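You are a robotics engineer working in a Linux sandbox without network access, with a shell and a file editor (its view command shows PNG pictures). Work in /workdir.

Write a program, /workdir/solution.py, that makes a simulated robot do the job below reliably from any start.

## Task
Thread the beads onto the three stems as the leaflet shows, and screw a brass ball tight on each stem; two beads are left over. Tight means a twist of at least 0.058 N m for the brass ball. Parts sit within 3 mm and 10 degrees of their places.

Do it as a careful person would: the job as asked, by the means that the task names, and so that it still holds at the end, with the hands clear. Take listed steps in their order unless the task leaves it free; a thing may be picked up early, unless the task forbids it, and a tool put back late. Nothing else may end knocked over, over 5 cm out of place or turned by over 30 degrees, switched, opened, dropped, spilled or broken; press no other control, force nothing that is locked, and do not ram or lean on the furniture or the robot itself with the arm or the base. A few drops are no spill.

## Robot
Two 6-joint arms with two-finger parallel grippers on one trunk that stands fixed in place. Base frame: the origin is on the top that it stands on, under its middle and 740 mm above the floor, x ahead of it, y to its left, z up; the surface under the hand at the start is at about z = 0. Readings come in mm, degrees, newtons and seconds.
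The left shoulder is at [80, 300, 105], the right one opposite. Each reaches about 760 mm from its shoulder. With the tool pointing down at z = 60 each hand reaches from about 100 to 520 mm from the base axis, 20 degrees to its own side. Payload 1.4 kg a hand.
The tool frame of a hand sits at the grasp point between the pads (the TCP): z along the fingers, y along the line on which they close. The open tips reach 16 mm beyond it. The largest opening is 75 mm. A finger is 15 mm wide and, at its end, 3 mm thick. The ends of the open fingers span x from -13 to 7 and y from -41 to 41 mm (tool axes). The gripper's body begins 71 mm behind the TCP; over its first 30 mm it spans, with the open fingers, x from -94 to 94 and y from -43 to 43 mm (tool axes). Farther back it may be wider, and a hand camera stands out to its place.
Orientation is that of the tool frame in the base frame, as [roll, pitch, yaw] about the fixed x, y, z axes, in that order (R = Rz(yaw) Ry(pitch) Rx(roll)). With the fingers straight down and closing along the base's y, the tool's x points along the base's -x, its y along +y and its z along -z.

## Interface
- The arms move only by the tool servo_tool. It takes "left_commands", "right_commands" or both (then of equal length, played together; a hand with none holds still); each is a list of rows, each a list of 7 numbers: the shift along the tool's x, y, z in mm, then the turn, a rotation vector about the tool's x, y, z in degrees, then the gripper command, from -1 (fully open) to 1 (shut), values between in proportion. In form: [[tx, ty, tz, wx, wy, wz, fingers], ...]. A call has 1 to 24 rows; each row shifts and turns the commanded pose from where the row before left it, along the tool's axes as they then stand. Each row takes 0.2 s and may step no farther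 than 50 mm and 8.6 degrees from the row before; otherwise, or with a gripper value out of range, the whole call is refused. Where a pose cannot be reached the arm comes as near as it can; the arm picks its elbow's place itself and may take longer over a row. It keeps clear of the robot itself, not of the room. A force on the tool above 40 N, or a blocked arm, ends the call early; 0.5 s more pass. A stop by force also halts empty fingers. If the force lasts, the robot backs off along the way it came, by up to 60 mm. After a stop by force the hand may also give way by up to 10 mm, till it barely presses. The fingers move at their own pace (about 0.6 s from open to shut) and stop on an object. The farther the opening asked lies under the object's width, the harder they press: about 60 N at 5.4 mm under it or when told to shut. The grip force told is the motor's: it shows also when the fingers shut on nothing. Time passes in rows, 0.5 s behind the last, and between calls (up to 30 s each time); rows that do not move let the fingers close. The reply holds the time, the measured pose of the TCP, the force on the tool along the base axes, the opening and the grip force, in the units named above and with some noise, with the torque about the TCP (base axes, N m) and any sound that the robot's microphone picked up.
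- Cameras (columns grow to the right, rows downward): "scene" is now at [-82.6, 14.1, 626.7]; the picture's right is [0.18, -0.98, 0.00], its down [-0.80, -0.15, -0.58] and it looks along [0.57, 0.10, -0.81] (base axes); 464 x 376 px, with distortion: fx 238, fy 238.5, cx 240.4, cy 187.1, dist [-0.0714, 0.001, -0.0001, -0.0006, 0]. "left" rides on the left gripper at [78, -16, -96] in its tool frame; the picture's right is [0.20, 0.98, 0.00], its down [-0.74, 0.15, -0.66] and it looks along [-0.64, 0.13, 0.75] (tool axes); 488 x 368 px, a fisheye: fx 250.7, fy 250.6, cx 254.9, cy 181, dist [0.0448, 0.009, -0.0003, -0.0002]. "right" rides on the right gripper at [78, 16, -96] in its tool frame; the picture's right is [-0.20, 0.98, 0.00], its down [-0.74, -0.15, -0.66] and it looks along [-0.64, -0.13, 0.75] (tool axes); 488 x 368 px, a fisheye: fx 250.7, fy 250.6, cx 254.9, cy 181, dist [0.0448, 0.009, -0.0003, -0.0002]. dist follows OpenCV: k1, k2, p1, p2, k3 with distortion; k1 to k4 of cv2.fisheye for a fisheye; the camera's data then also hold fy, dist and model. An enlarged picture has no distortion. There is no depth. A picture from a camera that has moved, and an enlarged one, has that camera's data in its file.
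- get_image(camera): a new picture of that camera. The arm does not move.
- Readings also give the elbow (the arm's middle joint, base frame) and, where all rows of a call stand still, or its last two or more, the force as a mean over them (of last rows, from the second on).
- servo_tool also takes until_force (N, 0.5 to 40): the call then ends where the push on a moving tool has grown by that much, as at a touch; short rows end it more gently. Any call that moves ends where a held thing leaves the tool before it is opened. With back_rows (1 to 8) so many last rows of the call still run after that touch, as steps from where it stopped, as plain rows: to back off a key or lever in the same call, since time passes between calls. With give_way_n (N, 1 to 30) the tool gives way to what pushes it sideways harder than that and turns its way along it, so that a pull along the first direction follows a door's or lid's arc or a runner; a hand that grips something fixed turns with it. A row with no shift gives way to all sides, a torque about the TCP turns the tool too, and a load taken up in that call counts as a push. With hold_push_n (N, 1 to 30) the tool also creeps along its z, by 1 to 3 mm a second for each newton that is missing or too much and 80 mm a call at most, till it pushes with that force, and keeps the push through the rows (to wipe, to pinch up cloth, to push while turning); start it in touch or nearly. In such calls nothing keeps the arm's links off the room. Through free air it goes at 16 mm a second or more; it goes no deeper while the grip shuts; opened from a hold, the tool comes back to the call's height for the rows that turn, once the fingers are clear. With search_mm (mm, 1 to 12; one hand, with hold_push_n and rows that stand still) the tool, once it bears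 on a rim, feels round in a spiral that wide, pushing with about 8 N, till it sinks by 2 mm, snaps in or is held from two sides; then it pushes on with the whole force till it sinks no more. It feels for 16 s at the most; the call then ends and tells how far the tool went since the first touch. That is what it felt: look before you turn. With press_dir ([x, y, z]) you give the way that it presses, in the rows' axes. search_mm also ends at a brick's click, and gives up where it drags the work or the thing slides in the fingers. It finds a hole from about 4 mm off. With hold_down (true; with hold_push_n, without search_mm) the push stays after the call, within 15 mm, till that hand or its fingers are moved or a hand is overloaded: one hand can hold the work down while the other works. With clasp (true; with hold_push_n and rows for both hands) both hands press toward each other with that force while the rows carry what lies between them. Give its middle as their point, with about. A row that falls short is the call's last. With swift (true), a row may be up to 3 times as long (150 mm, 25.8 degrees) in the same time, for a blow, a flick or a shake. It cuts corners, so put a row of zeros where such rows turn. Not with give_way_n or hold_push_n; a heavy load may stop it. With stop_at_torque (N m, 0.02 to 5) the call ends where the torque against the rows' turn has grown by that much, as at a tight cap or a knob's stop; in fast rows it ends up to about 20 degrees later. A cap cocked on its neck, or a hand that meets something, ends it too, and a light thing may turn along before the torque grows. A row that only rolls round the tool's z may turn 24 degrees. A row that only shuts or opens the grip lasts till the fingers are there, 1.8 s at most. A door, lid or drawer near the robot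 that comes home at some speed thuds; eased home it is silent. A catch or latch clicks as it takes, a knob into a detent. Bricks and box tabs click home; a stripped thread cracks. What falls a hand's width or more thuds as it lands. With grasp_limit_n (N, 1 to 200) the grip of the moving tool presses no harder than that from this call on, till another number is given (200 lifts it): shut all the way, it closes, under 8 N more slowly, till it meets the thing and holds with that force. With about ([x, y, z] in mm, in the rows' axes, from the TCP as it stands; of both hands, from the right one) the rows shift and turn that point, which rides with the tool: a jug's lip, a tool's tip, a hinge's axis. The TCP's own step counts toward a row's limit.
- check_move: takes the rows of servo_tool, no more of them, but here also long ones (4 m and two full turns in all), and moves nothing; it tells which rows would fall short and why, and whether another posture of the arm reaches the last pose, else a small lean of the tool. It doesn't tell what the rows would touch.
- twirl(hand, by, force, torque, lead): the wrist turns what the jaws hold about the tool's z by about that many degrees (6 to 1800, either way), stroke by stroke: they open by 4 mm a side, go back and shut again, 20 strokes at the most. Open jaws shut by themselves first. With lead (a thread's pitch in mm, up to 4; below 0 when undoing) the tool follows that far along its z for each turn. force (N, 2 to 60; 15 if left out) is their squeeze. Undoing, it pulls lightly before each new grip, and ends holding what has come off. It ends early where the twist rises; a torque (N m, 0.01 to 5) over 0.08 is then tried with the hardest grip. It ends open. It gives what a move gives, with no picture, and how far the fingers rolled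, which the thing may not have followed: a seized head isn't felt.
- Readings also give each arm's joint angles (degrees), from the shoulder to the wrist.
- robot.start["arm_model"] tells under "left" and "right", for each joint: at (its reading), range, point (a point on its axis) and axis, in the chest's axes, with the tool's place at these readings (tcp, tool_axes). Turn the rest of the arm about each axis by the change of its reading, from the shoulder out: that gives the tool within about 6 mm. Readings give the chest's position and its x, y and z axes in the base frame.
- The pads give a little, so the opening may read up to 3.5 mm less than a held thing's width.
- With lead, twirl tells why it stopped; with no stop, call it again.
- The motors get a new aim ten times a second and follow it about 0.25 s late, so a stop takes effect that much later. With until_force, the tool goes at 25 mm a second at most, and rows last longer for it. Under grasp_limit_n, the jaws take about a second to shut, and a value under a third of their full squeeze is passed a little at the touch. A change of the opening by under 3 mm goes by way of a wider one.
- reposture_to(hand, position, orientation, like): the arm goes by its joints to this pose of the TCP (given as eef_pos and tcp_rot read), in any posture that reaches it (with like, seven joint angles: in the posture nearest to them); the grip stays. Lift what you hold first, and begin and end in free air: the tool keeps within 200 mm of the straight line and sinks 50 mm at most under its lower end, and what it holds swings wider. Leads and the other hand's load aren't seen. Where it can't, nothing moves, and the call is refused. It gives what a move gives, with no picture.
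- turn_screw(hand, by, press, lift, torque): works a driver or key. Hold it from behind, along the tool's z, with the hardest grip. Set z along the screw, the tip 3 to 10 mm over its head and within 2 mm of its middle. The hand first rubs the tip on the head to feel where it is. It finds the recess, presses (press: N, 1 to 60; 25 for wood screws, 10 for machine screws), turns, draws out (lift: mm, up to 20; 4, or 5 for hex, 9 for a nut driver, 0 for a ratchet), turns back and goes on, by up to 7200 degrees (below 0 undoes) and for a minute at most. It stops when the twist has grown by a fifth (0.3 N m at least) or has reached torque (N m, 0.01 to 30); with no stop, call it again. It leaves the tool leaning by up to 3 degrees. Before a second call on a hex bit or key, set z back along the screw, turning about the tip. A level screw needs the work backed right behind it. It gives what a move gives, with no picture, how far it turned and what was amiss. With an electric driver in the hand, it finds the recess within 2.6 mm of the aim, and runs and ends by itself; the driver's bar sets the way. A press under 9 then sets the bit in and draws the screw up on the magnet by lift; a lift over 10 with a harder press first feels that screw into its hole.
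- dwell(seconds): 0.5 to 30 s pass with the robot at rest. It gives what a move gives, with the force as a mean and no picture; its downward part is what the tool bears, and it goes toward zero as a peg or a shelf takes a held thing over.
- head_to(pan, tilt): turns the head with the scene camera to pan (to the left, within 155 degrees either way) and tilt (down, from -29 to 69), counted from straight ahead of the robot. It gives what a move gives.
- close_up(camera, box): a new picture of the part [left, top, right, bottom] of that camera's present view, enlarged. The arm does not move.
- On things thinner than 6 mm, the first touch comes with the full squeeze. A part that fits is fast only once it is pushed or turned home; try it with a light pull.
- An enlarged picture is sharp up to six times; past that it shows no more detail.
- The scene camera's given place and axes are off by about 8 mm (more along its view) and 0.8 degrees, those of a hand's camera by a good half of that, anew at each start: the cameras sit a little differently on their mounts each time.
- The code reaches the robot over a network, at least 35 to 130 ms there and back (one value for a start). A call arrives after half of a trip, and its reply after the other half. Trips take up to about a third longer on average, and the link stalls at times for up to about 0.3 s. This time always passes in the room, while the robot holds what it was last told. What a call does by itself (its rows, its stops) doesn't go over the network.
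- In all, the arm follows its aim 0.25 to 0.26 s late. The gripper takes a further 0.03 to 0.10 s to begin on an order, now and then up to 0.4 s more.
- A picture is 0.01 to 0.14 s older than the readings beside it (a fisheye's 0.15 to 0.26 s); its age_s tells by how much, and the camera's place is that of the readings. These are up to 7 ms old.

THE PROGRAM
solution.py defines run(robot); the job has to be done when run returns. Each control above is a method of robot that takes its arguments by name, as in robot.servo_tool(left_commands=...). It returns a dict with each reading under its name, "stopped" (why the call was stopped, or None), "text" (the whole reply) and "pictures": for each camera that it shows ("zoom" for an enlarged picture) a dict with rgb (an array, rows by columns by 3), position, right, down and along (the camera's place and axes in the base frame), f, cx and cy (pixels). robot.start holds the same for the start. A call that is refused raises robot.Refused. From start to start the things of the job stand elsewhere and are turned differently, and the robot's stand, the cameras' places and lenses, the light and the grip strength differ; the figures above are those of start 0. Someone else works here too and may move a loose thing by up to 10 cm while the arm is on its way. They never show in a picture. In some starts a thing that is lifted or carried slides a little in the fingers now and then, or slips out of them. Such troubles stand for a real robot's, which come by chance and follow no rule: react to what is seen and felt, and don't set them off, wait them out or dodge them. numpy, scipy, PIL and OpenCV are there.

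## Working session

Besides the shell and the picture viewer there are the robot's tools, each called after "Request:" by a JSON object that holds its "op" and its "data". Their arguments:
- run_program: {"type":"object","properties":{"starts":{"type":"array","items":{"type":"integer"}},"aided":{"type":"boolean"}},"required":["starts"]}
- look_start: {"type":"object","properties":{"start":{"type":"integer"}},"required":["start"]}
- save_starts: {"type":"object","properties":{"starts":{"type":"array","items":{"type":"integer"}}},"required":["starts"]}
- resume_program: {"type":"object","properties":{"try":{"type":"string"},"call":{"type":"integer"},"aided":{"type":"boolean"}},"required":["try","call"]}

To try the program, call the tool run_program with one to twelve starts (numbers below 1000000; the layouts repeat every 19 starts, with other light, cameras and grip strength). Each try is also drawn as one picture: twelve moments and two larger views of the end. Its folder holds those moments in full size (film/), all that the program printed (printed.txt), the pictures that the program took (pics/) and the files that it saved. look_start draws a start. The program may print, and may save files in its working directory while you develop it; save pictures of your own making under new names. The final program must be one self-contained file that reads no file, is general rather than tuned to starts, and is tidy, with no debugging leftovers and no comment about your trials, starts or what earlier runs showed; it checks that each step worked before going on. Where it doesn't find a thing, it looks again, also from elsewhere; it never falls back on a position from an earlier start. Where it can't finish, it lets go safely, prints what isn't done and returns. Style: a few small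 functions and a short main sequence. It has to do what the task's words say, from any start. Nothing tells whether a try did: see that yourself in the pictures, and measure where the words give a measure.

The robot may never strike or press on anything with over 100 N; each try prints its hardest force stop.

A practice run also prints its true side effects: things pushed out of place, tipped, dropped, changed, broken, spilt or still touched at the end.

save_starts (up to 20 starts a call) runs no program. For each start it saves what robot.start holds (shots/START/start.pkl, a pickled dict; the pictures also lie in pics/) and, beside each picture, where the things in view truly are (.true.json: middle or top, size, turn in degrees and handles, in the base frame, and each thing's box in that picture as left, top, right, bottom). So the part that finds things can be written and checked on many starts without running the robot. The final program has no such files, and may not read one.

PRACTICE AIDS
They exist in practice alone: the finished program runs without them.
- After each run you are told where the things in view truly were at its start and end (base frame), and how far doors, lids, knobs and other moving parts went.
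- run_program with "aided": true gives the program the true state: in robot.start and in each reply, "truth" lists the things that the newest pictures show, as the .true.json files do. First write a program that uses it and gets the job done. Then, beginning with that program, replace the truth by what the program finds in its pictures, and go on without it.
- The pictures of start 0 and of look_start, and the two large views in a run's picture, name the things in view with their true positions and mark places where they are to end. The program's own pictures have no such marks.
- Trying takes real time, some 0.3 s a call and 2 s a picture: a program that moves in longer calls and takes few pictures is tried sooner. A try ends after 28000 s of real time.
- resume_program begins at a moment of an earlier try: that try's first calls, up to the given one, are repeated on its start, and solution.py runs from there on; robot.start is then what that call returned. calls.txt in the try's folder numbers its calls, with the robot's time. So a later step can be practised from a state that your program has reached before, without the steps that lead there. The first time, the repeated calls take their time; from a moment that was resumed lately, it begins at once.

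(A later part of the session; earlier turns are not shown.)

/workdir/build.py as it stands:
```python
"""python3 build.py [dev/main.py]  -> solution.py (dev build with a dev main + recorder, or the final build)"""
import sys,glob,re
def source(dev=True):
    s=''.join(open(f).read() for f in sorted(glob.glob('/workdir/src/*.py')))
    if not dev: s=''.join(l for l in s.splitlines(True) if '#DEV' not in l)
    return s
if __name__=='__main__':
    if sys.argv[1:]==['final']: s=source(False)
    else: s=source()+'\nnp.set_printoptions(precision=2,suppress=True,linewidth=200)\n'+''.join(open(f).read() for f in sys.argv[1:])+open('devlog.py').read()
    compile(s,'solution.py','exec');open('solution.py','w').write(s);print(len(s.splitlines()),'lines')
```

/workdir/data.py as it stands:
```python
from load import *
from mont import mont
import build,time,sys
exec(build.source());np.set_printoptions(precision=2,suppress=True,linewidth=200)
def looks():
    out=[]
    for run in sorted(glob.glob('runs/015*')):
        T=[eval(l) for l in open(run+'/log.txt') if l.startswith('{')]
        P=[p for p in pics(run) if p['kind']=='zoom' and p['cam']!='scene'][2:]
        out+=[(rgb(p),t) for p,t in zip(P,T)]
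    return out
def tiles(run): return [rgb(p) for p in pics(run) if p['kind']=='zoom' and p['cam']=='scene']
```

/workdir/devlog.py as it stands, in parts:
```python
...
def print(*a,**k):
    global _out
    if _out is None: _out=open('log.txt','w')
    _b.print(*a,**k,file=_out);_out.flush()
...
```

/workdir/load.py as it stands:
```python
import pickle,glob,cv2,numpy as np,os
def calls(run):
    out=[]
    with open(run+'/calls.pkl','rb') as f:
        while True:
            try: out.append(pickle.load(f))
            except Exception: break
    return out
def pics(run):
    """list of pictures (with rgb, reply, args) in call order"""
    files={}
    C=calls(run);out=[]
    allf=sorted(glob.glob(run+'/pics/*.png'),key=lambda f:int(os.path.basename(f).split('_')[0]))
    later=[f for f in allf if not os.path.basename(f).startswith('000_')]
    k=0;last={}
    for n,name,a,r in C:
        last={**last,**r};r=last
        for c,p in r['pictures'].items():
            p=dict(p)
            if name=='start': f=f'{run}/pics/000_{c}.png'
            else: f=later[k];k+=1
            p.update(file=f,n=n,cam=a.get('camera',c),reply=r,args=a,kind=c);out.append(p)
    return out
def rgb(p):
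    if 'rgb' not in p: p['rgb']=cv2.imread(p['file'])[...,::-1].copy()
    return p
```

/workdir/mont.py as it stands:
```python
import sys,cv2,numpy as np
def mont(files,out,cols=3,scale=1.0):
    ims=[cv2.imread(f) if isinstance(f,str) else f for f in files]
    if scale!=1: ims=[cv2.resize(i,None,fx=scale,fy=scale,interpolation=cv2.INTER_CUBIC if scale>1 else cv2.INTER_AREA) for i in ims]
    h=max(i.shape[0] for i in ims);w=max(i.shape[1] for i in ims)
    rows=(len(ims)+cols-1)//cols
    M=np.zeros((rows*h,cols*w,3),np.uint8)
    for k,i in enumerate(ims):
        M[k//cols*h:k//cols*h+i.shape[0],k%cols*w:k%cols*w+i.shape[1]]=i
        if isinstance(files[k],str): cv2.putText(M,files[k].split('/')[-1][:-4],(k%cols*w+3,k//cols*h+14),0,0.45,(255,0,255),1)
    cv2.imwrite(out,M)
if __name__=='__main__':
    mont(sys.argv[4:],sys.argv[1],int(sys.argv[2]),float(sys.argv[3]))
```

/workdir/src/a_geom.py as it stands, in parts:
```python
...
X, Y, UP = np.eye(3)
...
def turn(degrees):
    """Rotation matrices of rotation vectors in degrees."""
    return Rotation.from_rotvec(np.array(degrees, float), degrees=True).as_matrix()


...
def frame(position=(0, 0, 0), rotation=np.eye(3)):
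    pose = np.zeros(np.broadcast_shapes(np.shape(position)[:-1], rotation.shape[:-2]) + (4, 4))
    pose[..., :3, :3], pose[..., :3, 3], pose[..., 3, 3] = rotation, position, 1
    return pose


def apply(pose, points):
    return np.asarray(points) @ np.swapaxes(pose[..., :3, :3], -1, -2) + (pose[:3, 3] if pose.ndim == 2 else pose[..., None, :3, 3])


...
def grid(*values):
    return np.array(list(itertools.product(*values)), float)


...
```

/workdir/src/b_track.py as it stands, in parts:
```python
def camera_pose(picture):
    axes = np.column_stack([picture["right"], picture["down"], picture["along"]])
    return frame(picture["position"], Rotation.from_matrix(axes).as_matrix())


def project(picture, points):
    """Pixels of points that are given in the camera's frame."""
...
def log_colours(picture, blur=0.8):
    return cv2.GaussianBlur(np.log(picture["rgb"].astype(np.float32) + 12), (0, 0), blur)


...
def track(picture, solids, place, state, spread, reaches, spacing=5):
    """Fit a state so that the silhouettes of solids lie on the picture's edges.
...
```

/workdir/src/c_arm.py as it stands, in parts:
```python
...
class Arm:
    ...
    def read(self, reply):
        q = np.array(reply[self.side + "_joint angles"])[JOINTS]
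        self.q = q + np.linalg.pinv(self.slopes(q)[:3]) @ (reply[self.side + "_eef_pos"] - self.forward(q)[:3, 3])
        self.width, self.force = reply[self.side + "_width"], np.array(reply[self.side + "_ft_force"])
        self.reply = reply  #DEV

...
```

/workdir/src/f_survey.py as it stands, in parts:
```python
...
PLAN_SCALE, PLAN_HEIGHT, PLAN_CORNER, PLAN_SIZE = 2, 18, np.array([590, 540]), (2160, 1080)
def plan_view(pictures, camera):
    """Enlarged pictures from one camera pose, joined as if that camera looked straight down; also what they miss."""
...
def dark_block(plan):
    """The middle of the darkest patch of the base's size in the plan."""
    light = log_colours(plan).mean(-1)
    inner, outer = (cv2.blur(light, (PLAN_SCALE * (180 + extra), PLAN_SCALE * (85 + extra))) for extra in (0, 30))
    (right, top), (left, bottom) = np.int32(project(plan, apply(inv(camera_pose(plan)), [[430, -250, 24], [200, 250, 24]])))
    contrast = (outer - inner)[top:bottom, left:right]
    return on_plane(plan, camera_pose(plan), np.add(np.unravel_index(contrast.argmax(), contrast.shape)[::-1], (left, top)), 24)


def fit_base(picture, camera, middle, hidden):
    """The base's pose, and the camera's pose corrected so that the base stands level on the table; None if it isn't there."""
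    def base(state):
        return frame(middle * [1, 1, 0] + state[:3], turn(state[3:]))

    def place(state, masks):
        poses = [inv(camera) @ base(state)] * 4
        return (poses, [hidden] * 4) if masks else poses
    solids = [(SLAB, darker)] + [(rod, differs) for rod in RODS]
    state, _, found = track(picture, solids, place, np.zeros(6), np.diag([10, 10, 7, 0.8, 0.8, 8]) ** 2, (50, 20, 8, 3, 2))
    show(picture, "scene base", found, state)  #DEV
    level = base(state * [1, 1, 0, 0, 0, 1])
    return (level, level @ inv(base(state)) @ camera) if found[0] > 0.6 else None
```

View /workdir/v/a.png

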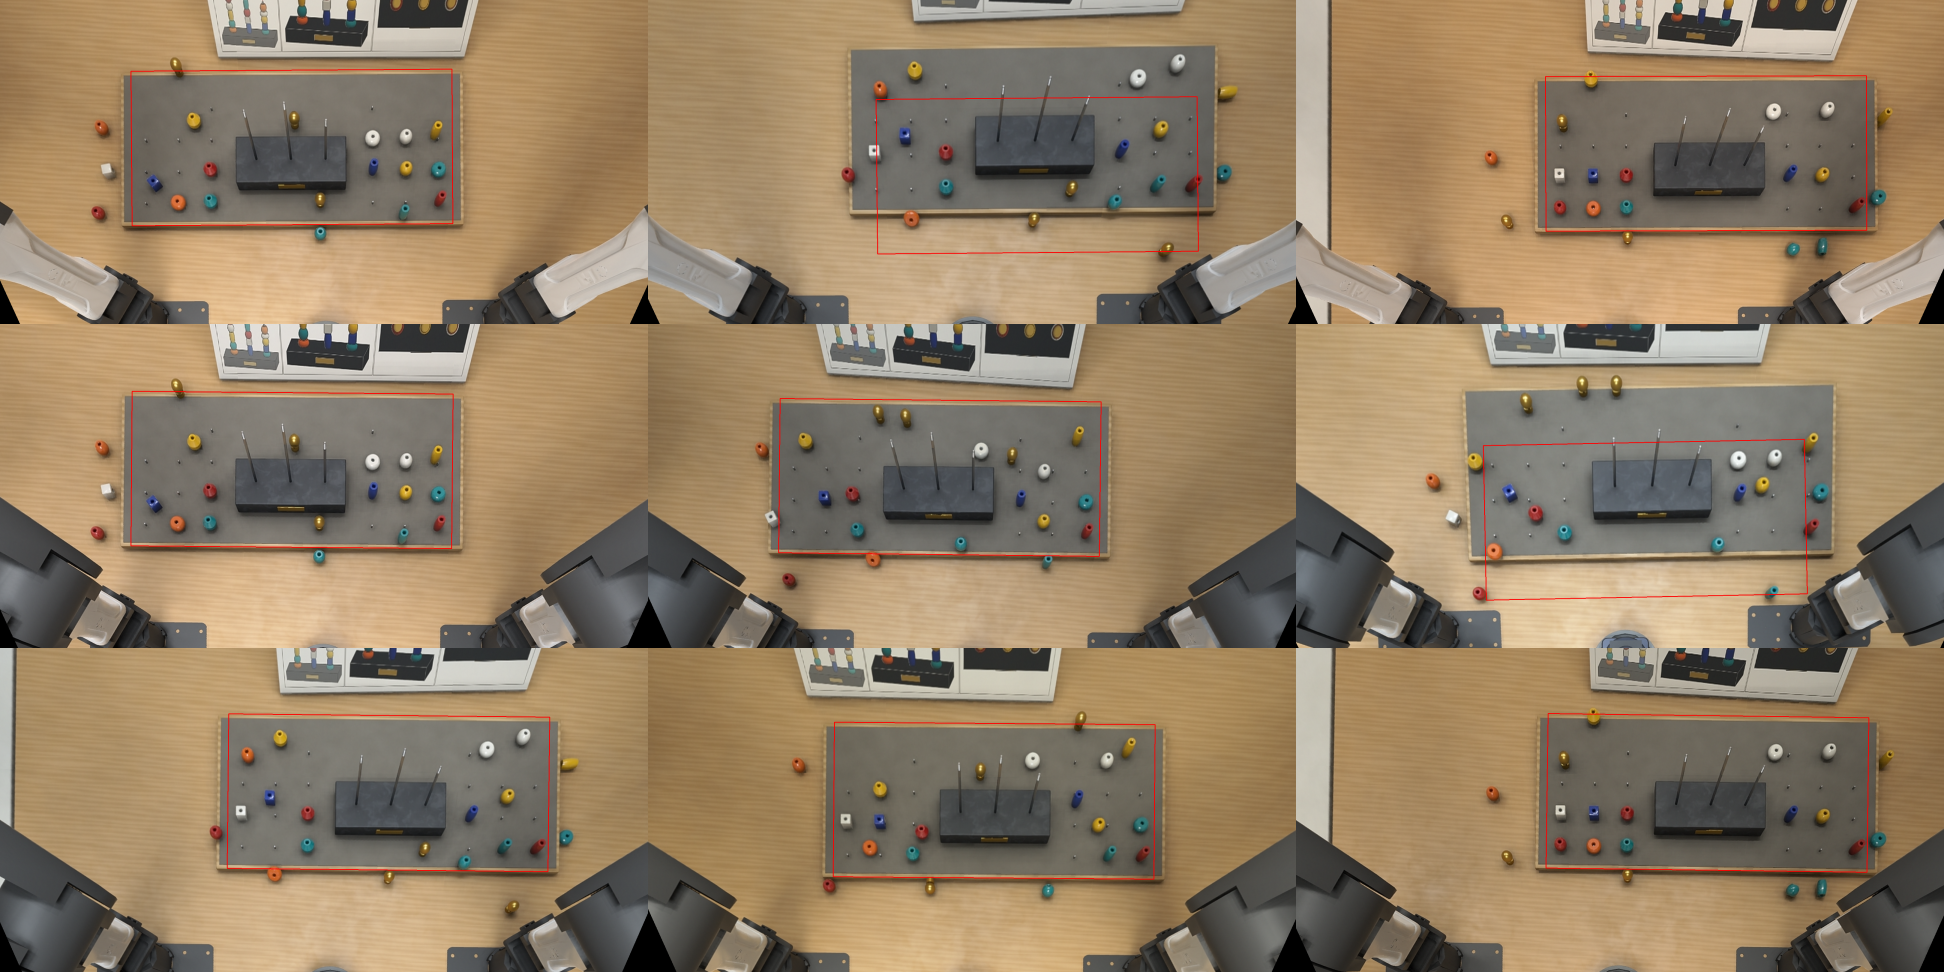

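```bash
cd /workdir && python3 - <<'EOF'
s=open('src/f_survey.py').read()
a=s.index('    light = log_colours(plan)');b=s.index('def fit_base')
s=s[:a]+'''    light = cv2.blur(log_colours(plan).mean(-1), (PLAN_SCALE * 180, PLAN_SCALE * 85))
    return min(grid(range(200, 440, 3), range(-250, 250, 3), [0]), key=lambda at: light[tuple(np.int32(PLAN_SCALE * (PLAN_CORNER - at[:2])))])


'''+s[b:]
open('src/f_survey.py','w').write(s)
EOF
cat > t_sur.py <<'EOF'
exec(open('data.py').read())
runs=sorted(glob.glob('runs/015*')+glob.glob('runs/007*'));V=[];OUT=[]
cube=grid((-1,1),(-1,1),(-1,1))
for run in runs:
    T=tiles(run)[:6];C=camera_pose(T[0]);t0=time.time()
    plan,missed=plan_view(T,C);m=dark_block(plan);t1=time.time()
    p=min(T,key=lambda p:norm(project(p,apply(inv(C),m))-[232,190]))
    base,C2=fit_base(p,C,m,np.zeros((380,464),np.uint8));print(run,m,base[:3,3],t1-t0,C2[:3,3]-C[:3,3])
    plan,missed=plan_view(T,C2);im=plan['rgb'][...,::-1].copy();P=camera_pose(plan)
    def place(x,masks):
        M=[inv(P)@base@frame([33+x[0],x[1],12],turn(x[2]*UP)@np.diag([125+x[3],277+x[4],1]))]
        return (M,[missed]) if masks else M
    print('felt',track(plan,[(cube*[1,1,0],lambda i,o:np.maximum((o-i)@[1,0,-1],0))],place,np.zeros(5),np.diag([5,5,1,8,8.])**2,(20,8,3,2))[::2])
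    OUT.append((run,base,C2))
pickle.dump(OUT,open('survey.pkl','wb'))
# leaflet lean from the whole scene picture
for s in (0,3,7):
    st=pickle.load(open(f'shots/{s}/start.pkl','rb'));im=st['pictures']['scene']['rgb'][...,::-1];V.append(cv2.resize(im[20:200,200:420],None,fx=3,fy=3,interpolation=cv2.INTER_CUBIC))
mont(V,'v/a.png',3,1)
EOF
python3 t_sur.py; grep -l -i leaflet shots/*/pics/*.true.json | head; python3 - <<'EOF'
import json,glob
print({t['name'] for f in glob.glob('/workdir/shots/*/pics/*.true.json') for t in json.load(open(f))['things']})
EOF
```

```text
   fit 1 scene base [0.98 0.85 0.92 0.93] [11.67  3.57 -9.22  0.19  0.31  0.38]
runs/007_start20 [302.  50.   0.] [313.67  53.57   0.  ] 1.1116752624511719 [-3.41  2.06  7.22]
felt (array([ 1.23,  0.01, -0.07, -2.69,  5.22]), array([0.99]))
   fit 2 scene base [1.   0.88 0.88 0.83] [ 0.18 -0.55  8.37  0.38 -0.2   0.21]
runs/007_start30 [314. -94.   0.] [314.18 -94.55   0.  ] 1.1781198978424072 [ 2.18  4.09 -7.61]
felt (array([ 1.3 , -0.  ,  0.02, -2.36,  5.84]), array([0.98]))
   fit 3 scene base [1.   1.   1.   0.92] [ 1.44 -0.16  4.55 -0.43  0.    0.18]
runs/007_start33 [ 302. -145.    0.] [ 303.44 -145.16    0.  ] 0.9073841571807861 [-0.04 -4.62 -3.51]
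felt (array([ 1.25,  0.1 ,  0.  , -2.7 ,  5.75]), array([0.96]))
   fit 4 scene base [0.98 0.91 0.95 0.93] [10.98  1.24 -7.27 -0.29  0.21 -0.48]
runs/015_start39 [305.  53.   0.] [315.98  54.24   0.  ] 1.0048060417175293 [-2.37 -3.16  5.47]
felt (array([-2.63, -0.26,  0.03,  1.09,  5.16]), array([0.97]))
   fit 5 scene base [1.   0.85 0.87 0.96] [ 7.56  1.55 -1.46  0.43  0.32 -0.62]
runs/015_start41 [296.  53.   0.] [303.56  54.55   0.  ] 1.0558950901031494 [-3.41  4.64 -0.29]
felt (array([ 1.08, -0.04, -0.01, -2.72,  5.25]), array([0.97]))
   fit 6 scene base [1.   0.81 0.9  0.86] [ 9.14 -1.89 -3.68 -0.03 -0.77  1.13]
runs/015_start43 [272. -46.   0.] [281.14 -47.89   0.  ] 1.001701831817627 [ 8.4  -0.24  8.55]
felt (array([-1.88, -0.2 ,  0.01,  1.68,  4.91]), array([0.93]))
   fit 7 scene base [1.   0.88 0.87 0.88] [ 0.99 -2.06  9.11 -0.55 -1.21 -0.6 ]
runs/015_start49 [ 317. -106.    0.] [ 317.99 -108.06    0.  ] 1.033515453338623 [13.04 -5.99  0.29]
felt (array([ 1.46, -0.08, -0.04, -2.21,  5.79]), array([0.97]))
   fit 8 scene base [1.   0.88 0.89 0.82] [-0.21 -3.05  7.75  0.6  -0.12 -0.45]
runs/015_start50 [305. -34.   0.] [304.79 -37.05   0.  ] 1.0306105613708496 [ 1.29  6.48 -7.35]
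felt (array([ 1.22,  0.18,  0.  , -2.57,  5.44]), array([0.99]))
   fit 9 scene base [1. 1. 1. 1.] [ 3.81 -1.68  5.42 -0.53 -0.46 -0.66]
runs/015_start52 [ 314. -145.    0.] [ 317.81 -146.68    0.  ] 1.0265934467315674 [ 4.92 -5.75 -0.9 ]
felt (array([-2.54, -0.19, -0.09,  1.11,  5.51]), array([0.96]))
{'white cube bead', 'red double-cone bead', 'orange disc bead', 'blue barrel bead', 'brass ball', 'teal barrel bead', 'yellow barrel bead', 'white round bead', 'blue cube bead', 'white disc bead', 'red round bead', 'yellow double-cone bead', 'yellow round bead', 'orange round bead', 'teal round bead', 'teal disc bead'}
```

View /workdir/v/a.png

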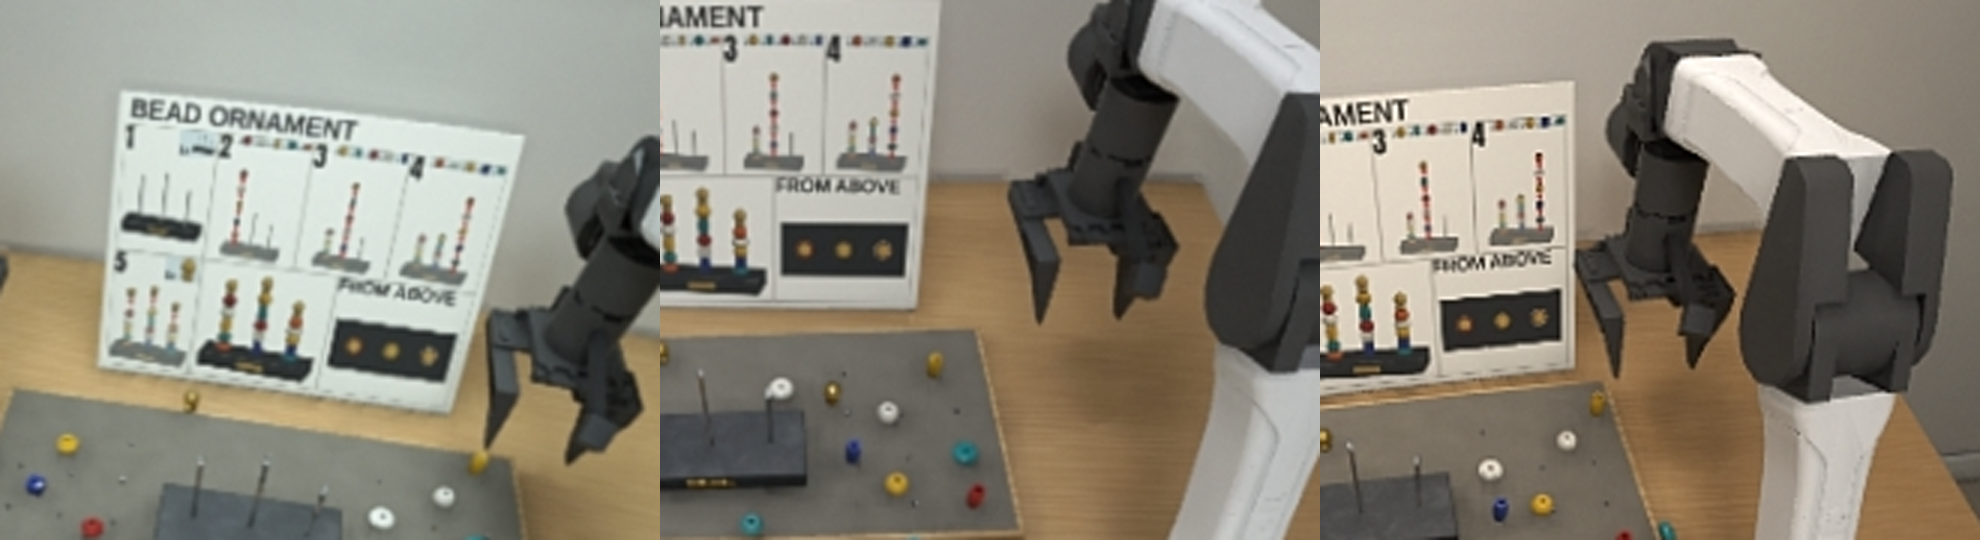

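```bash
cd /workdir && python3 - <<'EOF'
exec(open('data.py').read())
from scipy.optimize import least_squares
p=pickle.load(open('shots/0/start.pkl','rb'))['pictures']['scene'];C=inv(camera_pose(p))
U=(np.array([[98,366],[450,412],[122,91],[523,136]])+.5)/3-.5+[200,20]
def f(x):
    T=frame([x[0],x[1],0],turn(x[2]*UP)@turn(x[3]*Y));return (project(p,apply(C@T,[[0,x[4],0],[0,-x[4],0],[0,x[4],x[5]],[0,-x[4],x[5]]]))-U).ravel()
r=least_squares(f,[520,-45,0,15,200,300]);print(r.x,r.fun)
EOF
```

```text
[557.96 -55.19  -0.16  30.98 215.96 307.81] [ 0.2  -0.28  0.04  0.31 -0.17  0.22 -0.04 -0.24]
```

```bash
cd /workdir && python3 - <<'EOF'
exec(open('data.py').read())
C=calls('runs/014_start0');st=C[0][3]
print(st['arm_model']['right'])
ch=pickle.load(open('runs/013_start0/checks.pkl','rb'));print(len(ch),ch[0],[t for q,t in ch if 'body' in t][:2], {t[:150] for q,t in ch if 'body' not in t})
print({r['stopped'] for run in glob.glob('runs/0*') if os.path.exists(run+'/calls.pkl') for n,name,a,r in calls(run) if r.get('stopped')})
print([r['text'] for n,name,a,r in C if name=='servo_tool'][40])
EOF
cat dev/e4.py; tail -5 runs/014_start0/printed.txt; ls runs/014_start0
```

```text
{'at': [0.52, 25.9, 0.0, 73.72, 81.4, 89.18, 1.08], 'range': [[-148.0, 173.0], [-88.0, 118.0], [0.0, 0.0], [2.0, 175.0], [-88.0, 88.0], [2.0, 178.0], [-118.0, 118.0]], 'point': [[60.0, -300.0, -40.9], [80.0, -299.8, 0.0], [80.0, -299.8, 0.0], [195.3, -298.7, 237.5], [446.9, -296.4, 255.7], [485.1, -296.1, 181.0], [444.9, -296.0, 146.4]], 'axis': [[0.0, 0.0, 1.0], [-0.0091, 1.0, 0.0], [0.0, 0.0, 0.0], [-0.0091, 1.0, 0.0], [-0.0091, 1.0, 0.0], [-0.9998, -0.0091, 0.0177], [-0.0179, 0.0141, -0.9997]], 'slides': [False, False, False, False, False, False, False], 'tcp': [398.6, -293.7, 16.3], 'tool_axes':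 [[-0.9998, 0.0098, 0.018], [0.01, 0.9999, 0.0139], [-0.0179, 0.0141, -0.9997]]}
400 (array([ 82.37, -34.57, 153.04,  62.46,  86.03, -76.1 ]), "right hand would fall short: row 3 (row 3: the arm would meet the robot's body; short by 43.0 mm and 26.0 degrees; no clear posture reaches the last pose from here)") ["right hand would fall short: row 3 (row 3: the arm would meet the robot's body; short by 43.0 mm and 26.0 degrees; no clear posture reaches the last pose from here)", "right hand would fall short: row 3 (row 3: the arm would meet the robot's body; short by 21.0 mm and 3.0 degrees; no clear posture reaches the last pose from here; it does with the tool turned by [-10.0, -6.0, -9.0] degrees about the base axes)"] {'every row is in reach'}
{"stopped in row 4 (left hand): the force on the tool changed by as much as was asked; the commanded pose now lies on the row's line, as far along as the tool got", 'the jaws are shut, and hold nothing', "stopped in row 1 (left hand): the force on the tool changed by as much as was asked; the commanded pose now lies on the row's line, as far along as the tool got", 'the grip shut on nothing', 'stopped in row 8 (right hand): the force on the tool passed its limit at 40 N (the readings are from after the stop); the commanded pose is now the measured one'}
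time: 90.8
left_eef_pos: [190.9, 534.0, 217.9]
left_tcp_rot: [178.7, 49.9, -120.1]
left_ft_force: [0.6, 0.4, 0.8]
left_mean force: [0.91, 0.09, 1.2]
left_ft_torque: [-0.1, 0.04, 0.08]
left_width: 75.0
left_grip_force: 0.1
left_joint angles: [-60.0, -33.5, 0.0, 118.5, 45.2, 91.3, -0.1]
left_elbow: [-1.0, 189.0, 327.1]
right_eef_pos: [311.6, -104.2, 128.6]
right_tcp_rot: [-177.2, 24.2, 172.8]
right_ft_force: [-2.9, -5.2, -3.3]
right_mean force: [-3.0, -5.78, -3.55]
right_ft_torque: [0.1, -0.02, 0.1]
right_width: 27.8
right_grip_force: 0.1
right_joint angles: [42.7, 3.5, 0.0, 100.0, 62.6, 110.1, 48.0]
right_elbow: [87.1, -275.8, 368.3]
right joints allow a turn about the tool's z of: [70.0, -180.0]
chest position: [-0.2, 0.0, 104.9]
chest axes: [[1.0, 0.0, 0.0], [0.0, 1.0, 0.0], [0.0, 0.0, 1.0]]
head pan, tilt: [-0.1, 58.0]
def run(robot):
    TRUTH.update({t['name']:t for t in robot.start['truth']})
    A,B=start_arm(robot,'right')
    p=np.array([0,0,8.]);L=25;Y0,Y1=90,-10
    pick(robot,A,'brass ball',60,L,p,15,40,np.array([188,-47,17.]))
    tip=B+STEM_TIPS[2];R=leaning(Y0,L)
    go(A,tip+75*UP-R@p,R)
    go(A,tip+(17+8)*UP-R@p,R,pace=15,rest=2)
    scene_zoom(robot,[B+[0,-100,0],B+[0,100,150]],40)
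    calibrate_on_base(A,frame(B),hiding=[apply(A.tool(),rounded([p],14))])
    t=nearest(robot,A,'ball',tip);c=apply(inv(A.tool()),np.array(t['centre'])+4*UP);print('in hand',c,t)
    nudge(A,tip-A.tool()[:3,:3]@c)
    def rep(tag,pic=True):
        if pic: hand_picture(A,[tip+8*UP],22)
        t=nearest(robot,A,'ball',tip);b=TRUTH.get('three-stem base',{})
        print(tag,A.reply['time'],apply(A.tool(),c)-tip,'F',A.force,'T',A.reply['right_ft_torque'],'lag',A.aim-A.q,A.width,A.reply['right_grip_force'],extra(A.reply),A.reply['stopped'],t and (t['centre'],t['yaw'],t['tilt']),b.get('centre'),b.get('yaw'))
    rep('hover')
    def at(yaw,z): R=leaning(yaw,L);return frame(tip+z*UP-R@c,R)
    for z in (19,15,12):
        A.follow(line(A,at(Y0,z)),pace=4);rep('down')
    z=apply(A.tool(),c)[2]-tip[2]-1.5
    for k in range(14):
        qs=A.joints_for(np.array([at(y,z) for y in np.linspace(Y0,Y1,16)[1:]]),A.q)[0]
        A.follow(qs);rep('turned')
        z=apply(A.tool(),c)[2]-tip[2]
        A.set_width(28)
        if k==0: rep('open')
        qs=A.joints_for(np.array([at(y,z) for y in np.linspace(Y1,Y0,16)[1:]]),A.q)[0]
        A.follow(qs);rep('back',k<2)
        A.set_width(0,grasp_limit_n=15)
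        if A.width<10: break
        z-=0.3
    A.set_width(40);A.follow(line(A,shifted(A.tool(),40*UP)));rep('off')
    scene_zoom(robot,[B+[0,-100,0],B+[0,100,150]],40)
real s 420 06:34:07
calls.pkl
calls.txt
film
film.png
fits
log.txt
pics
printed.txt
solution.py
```

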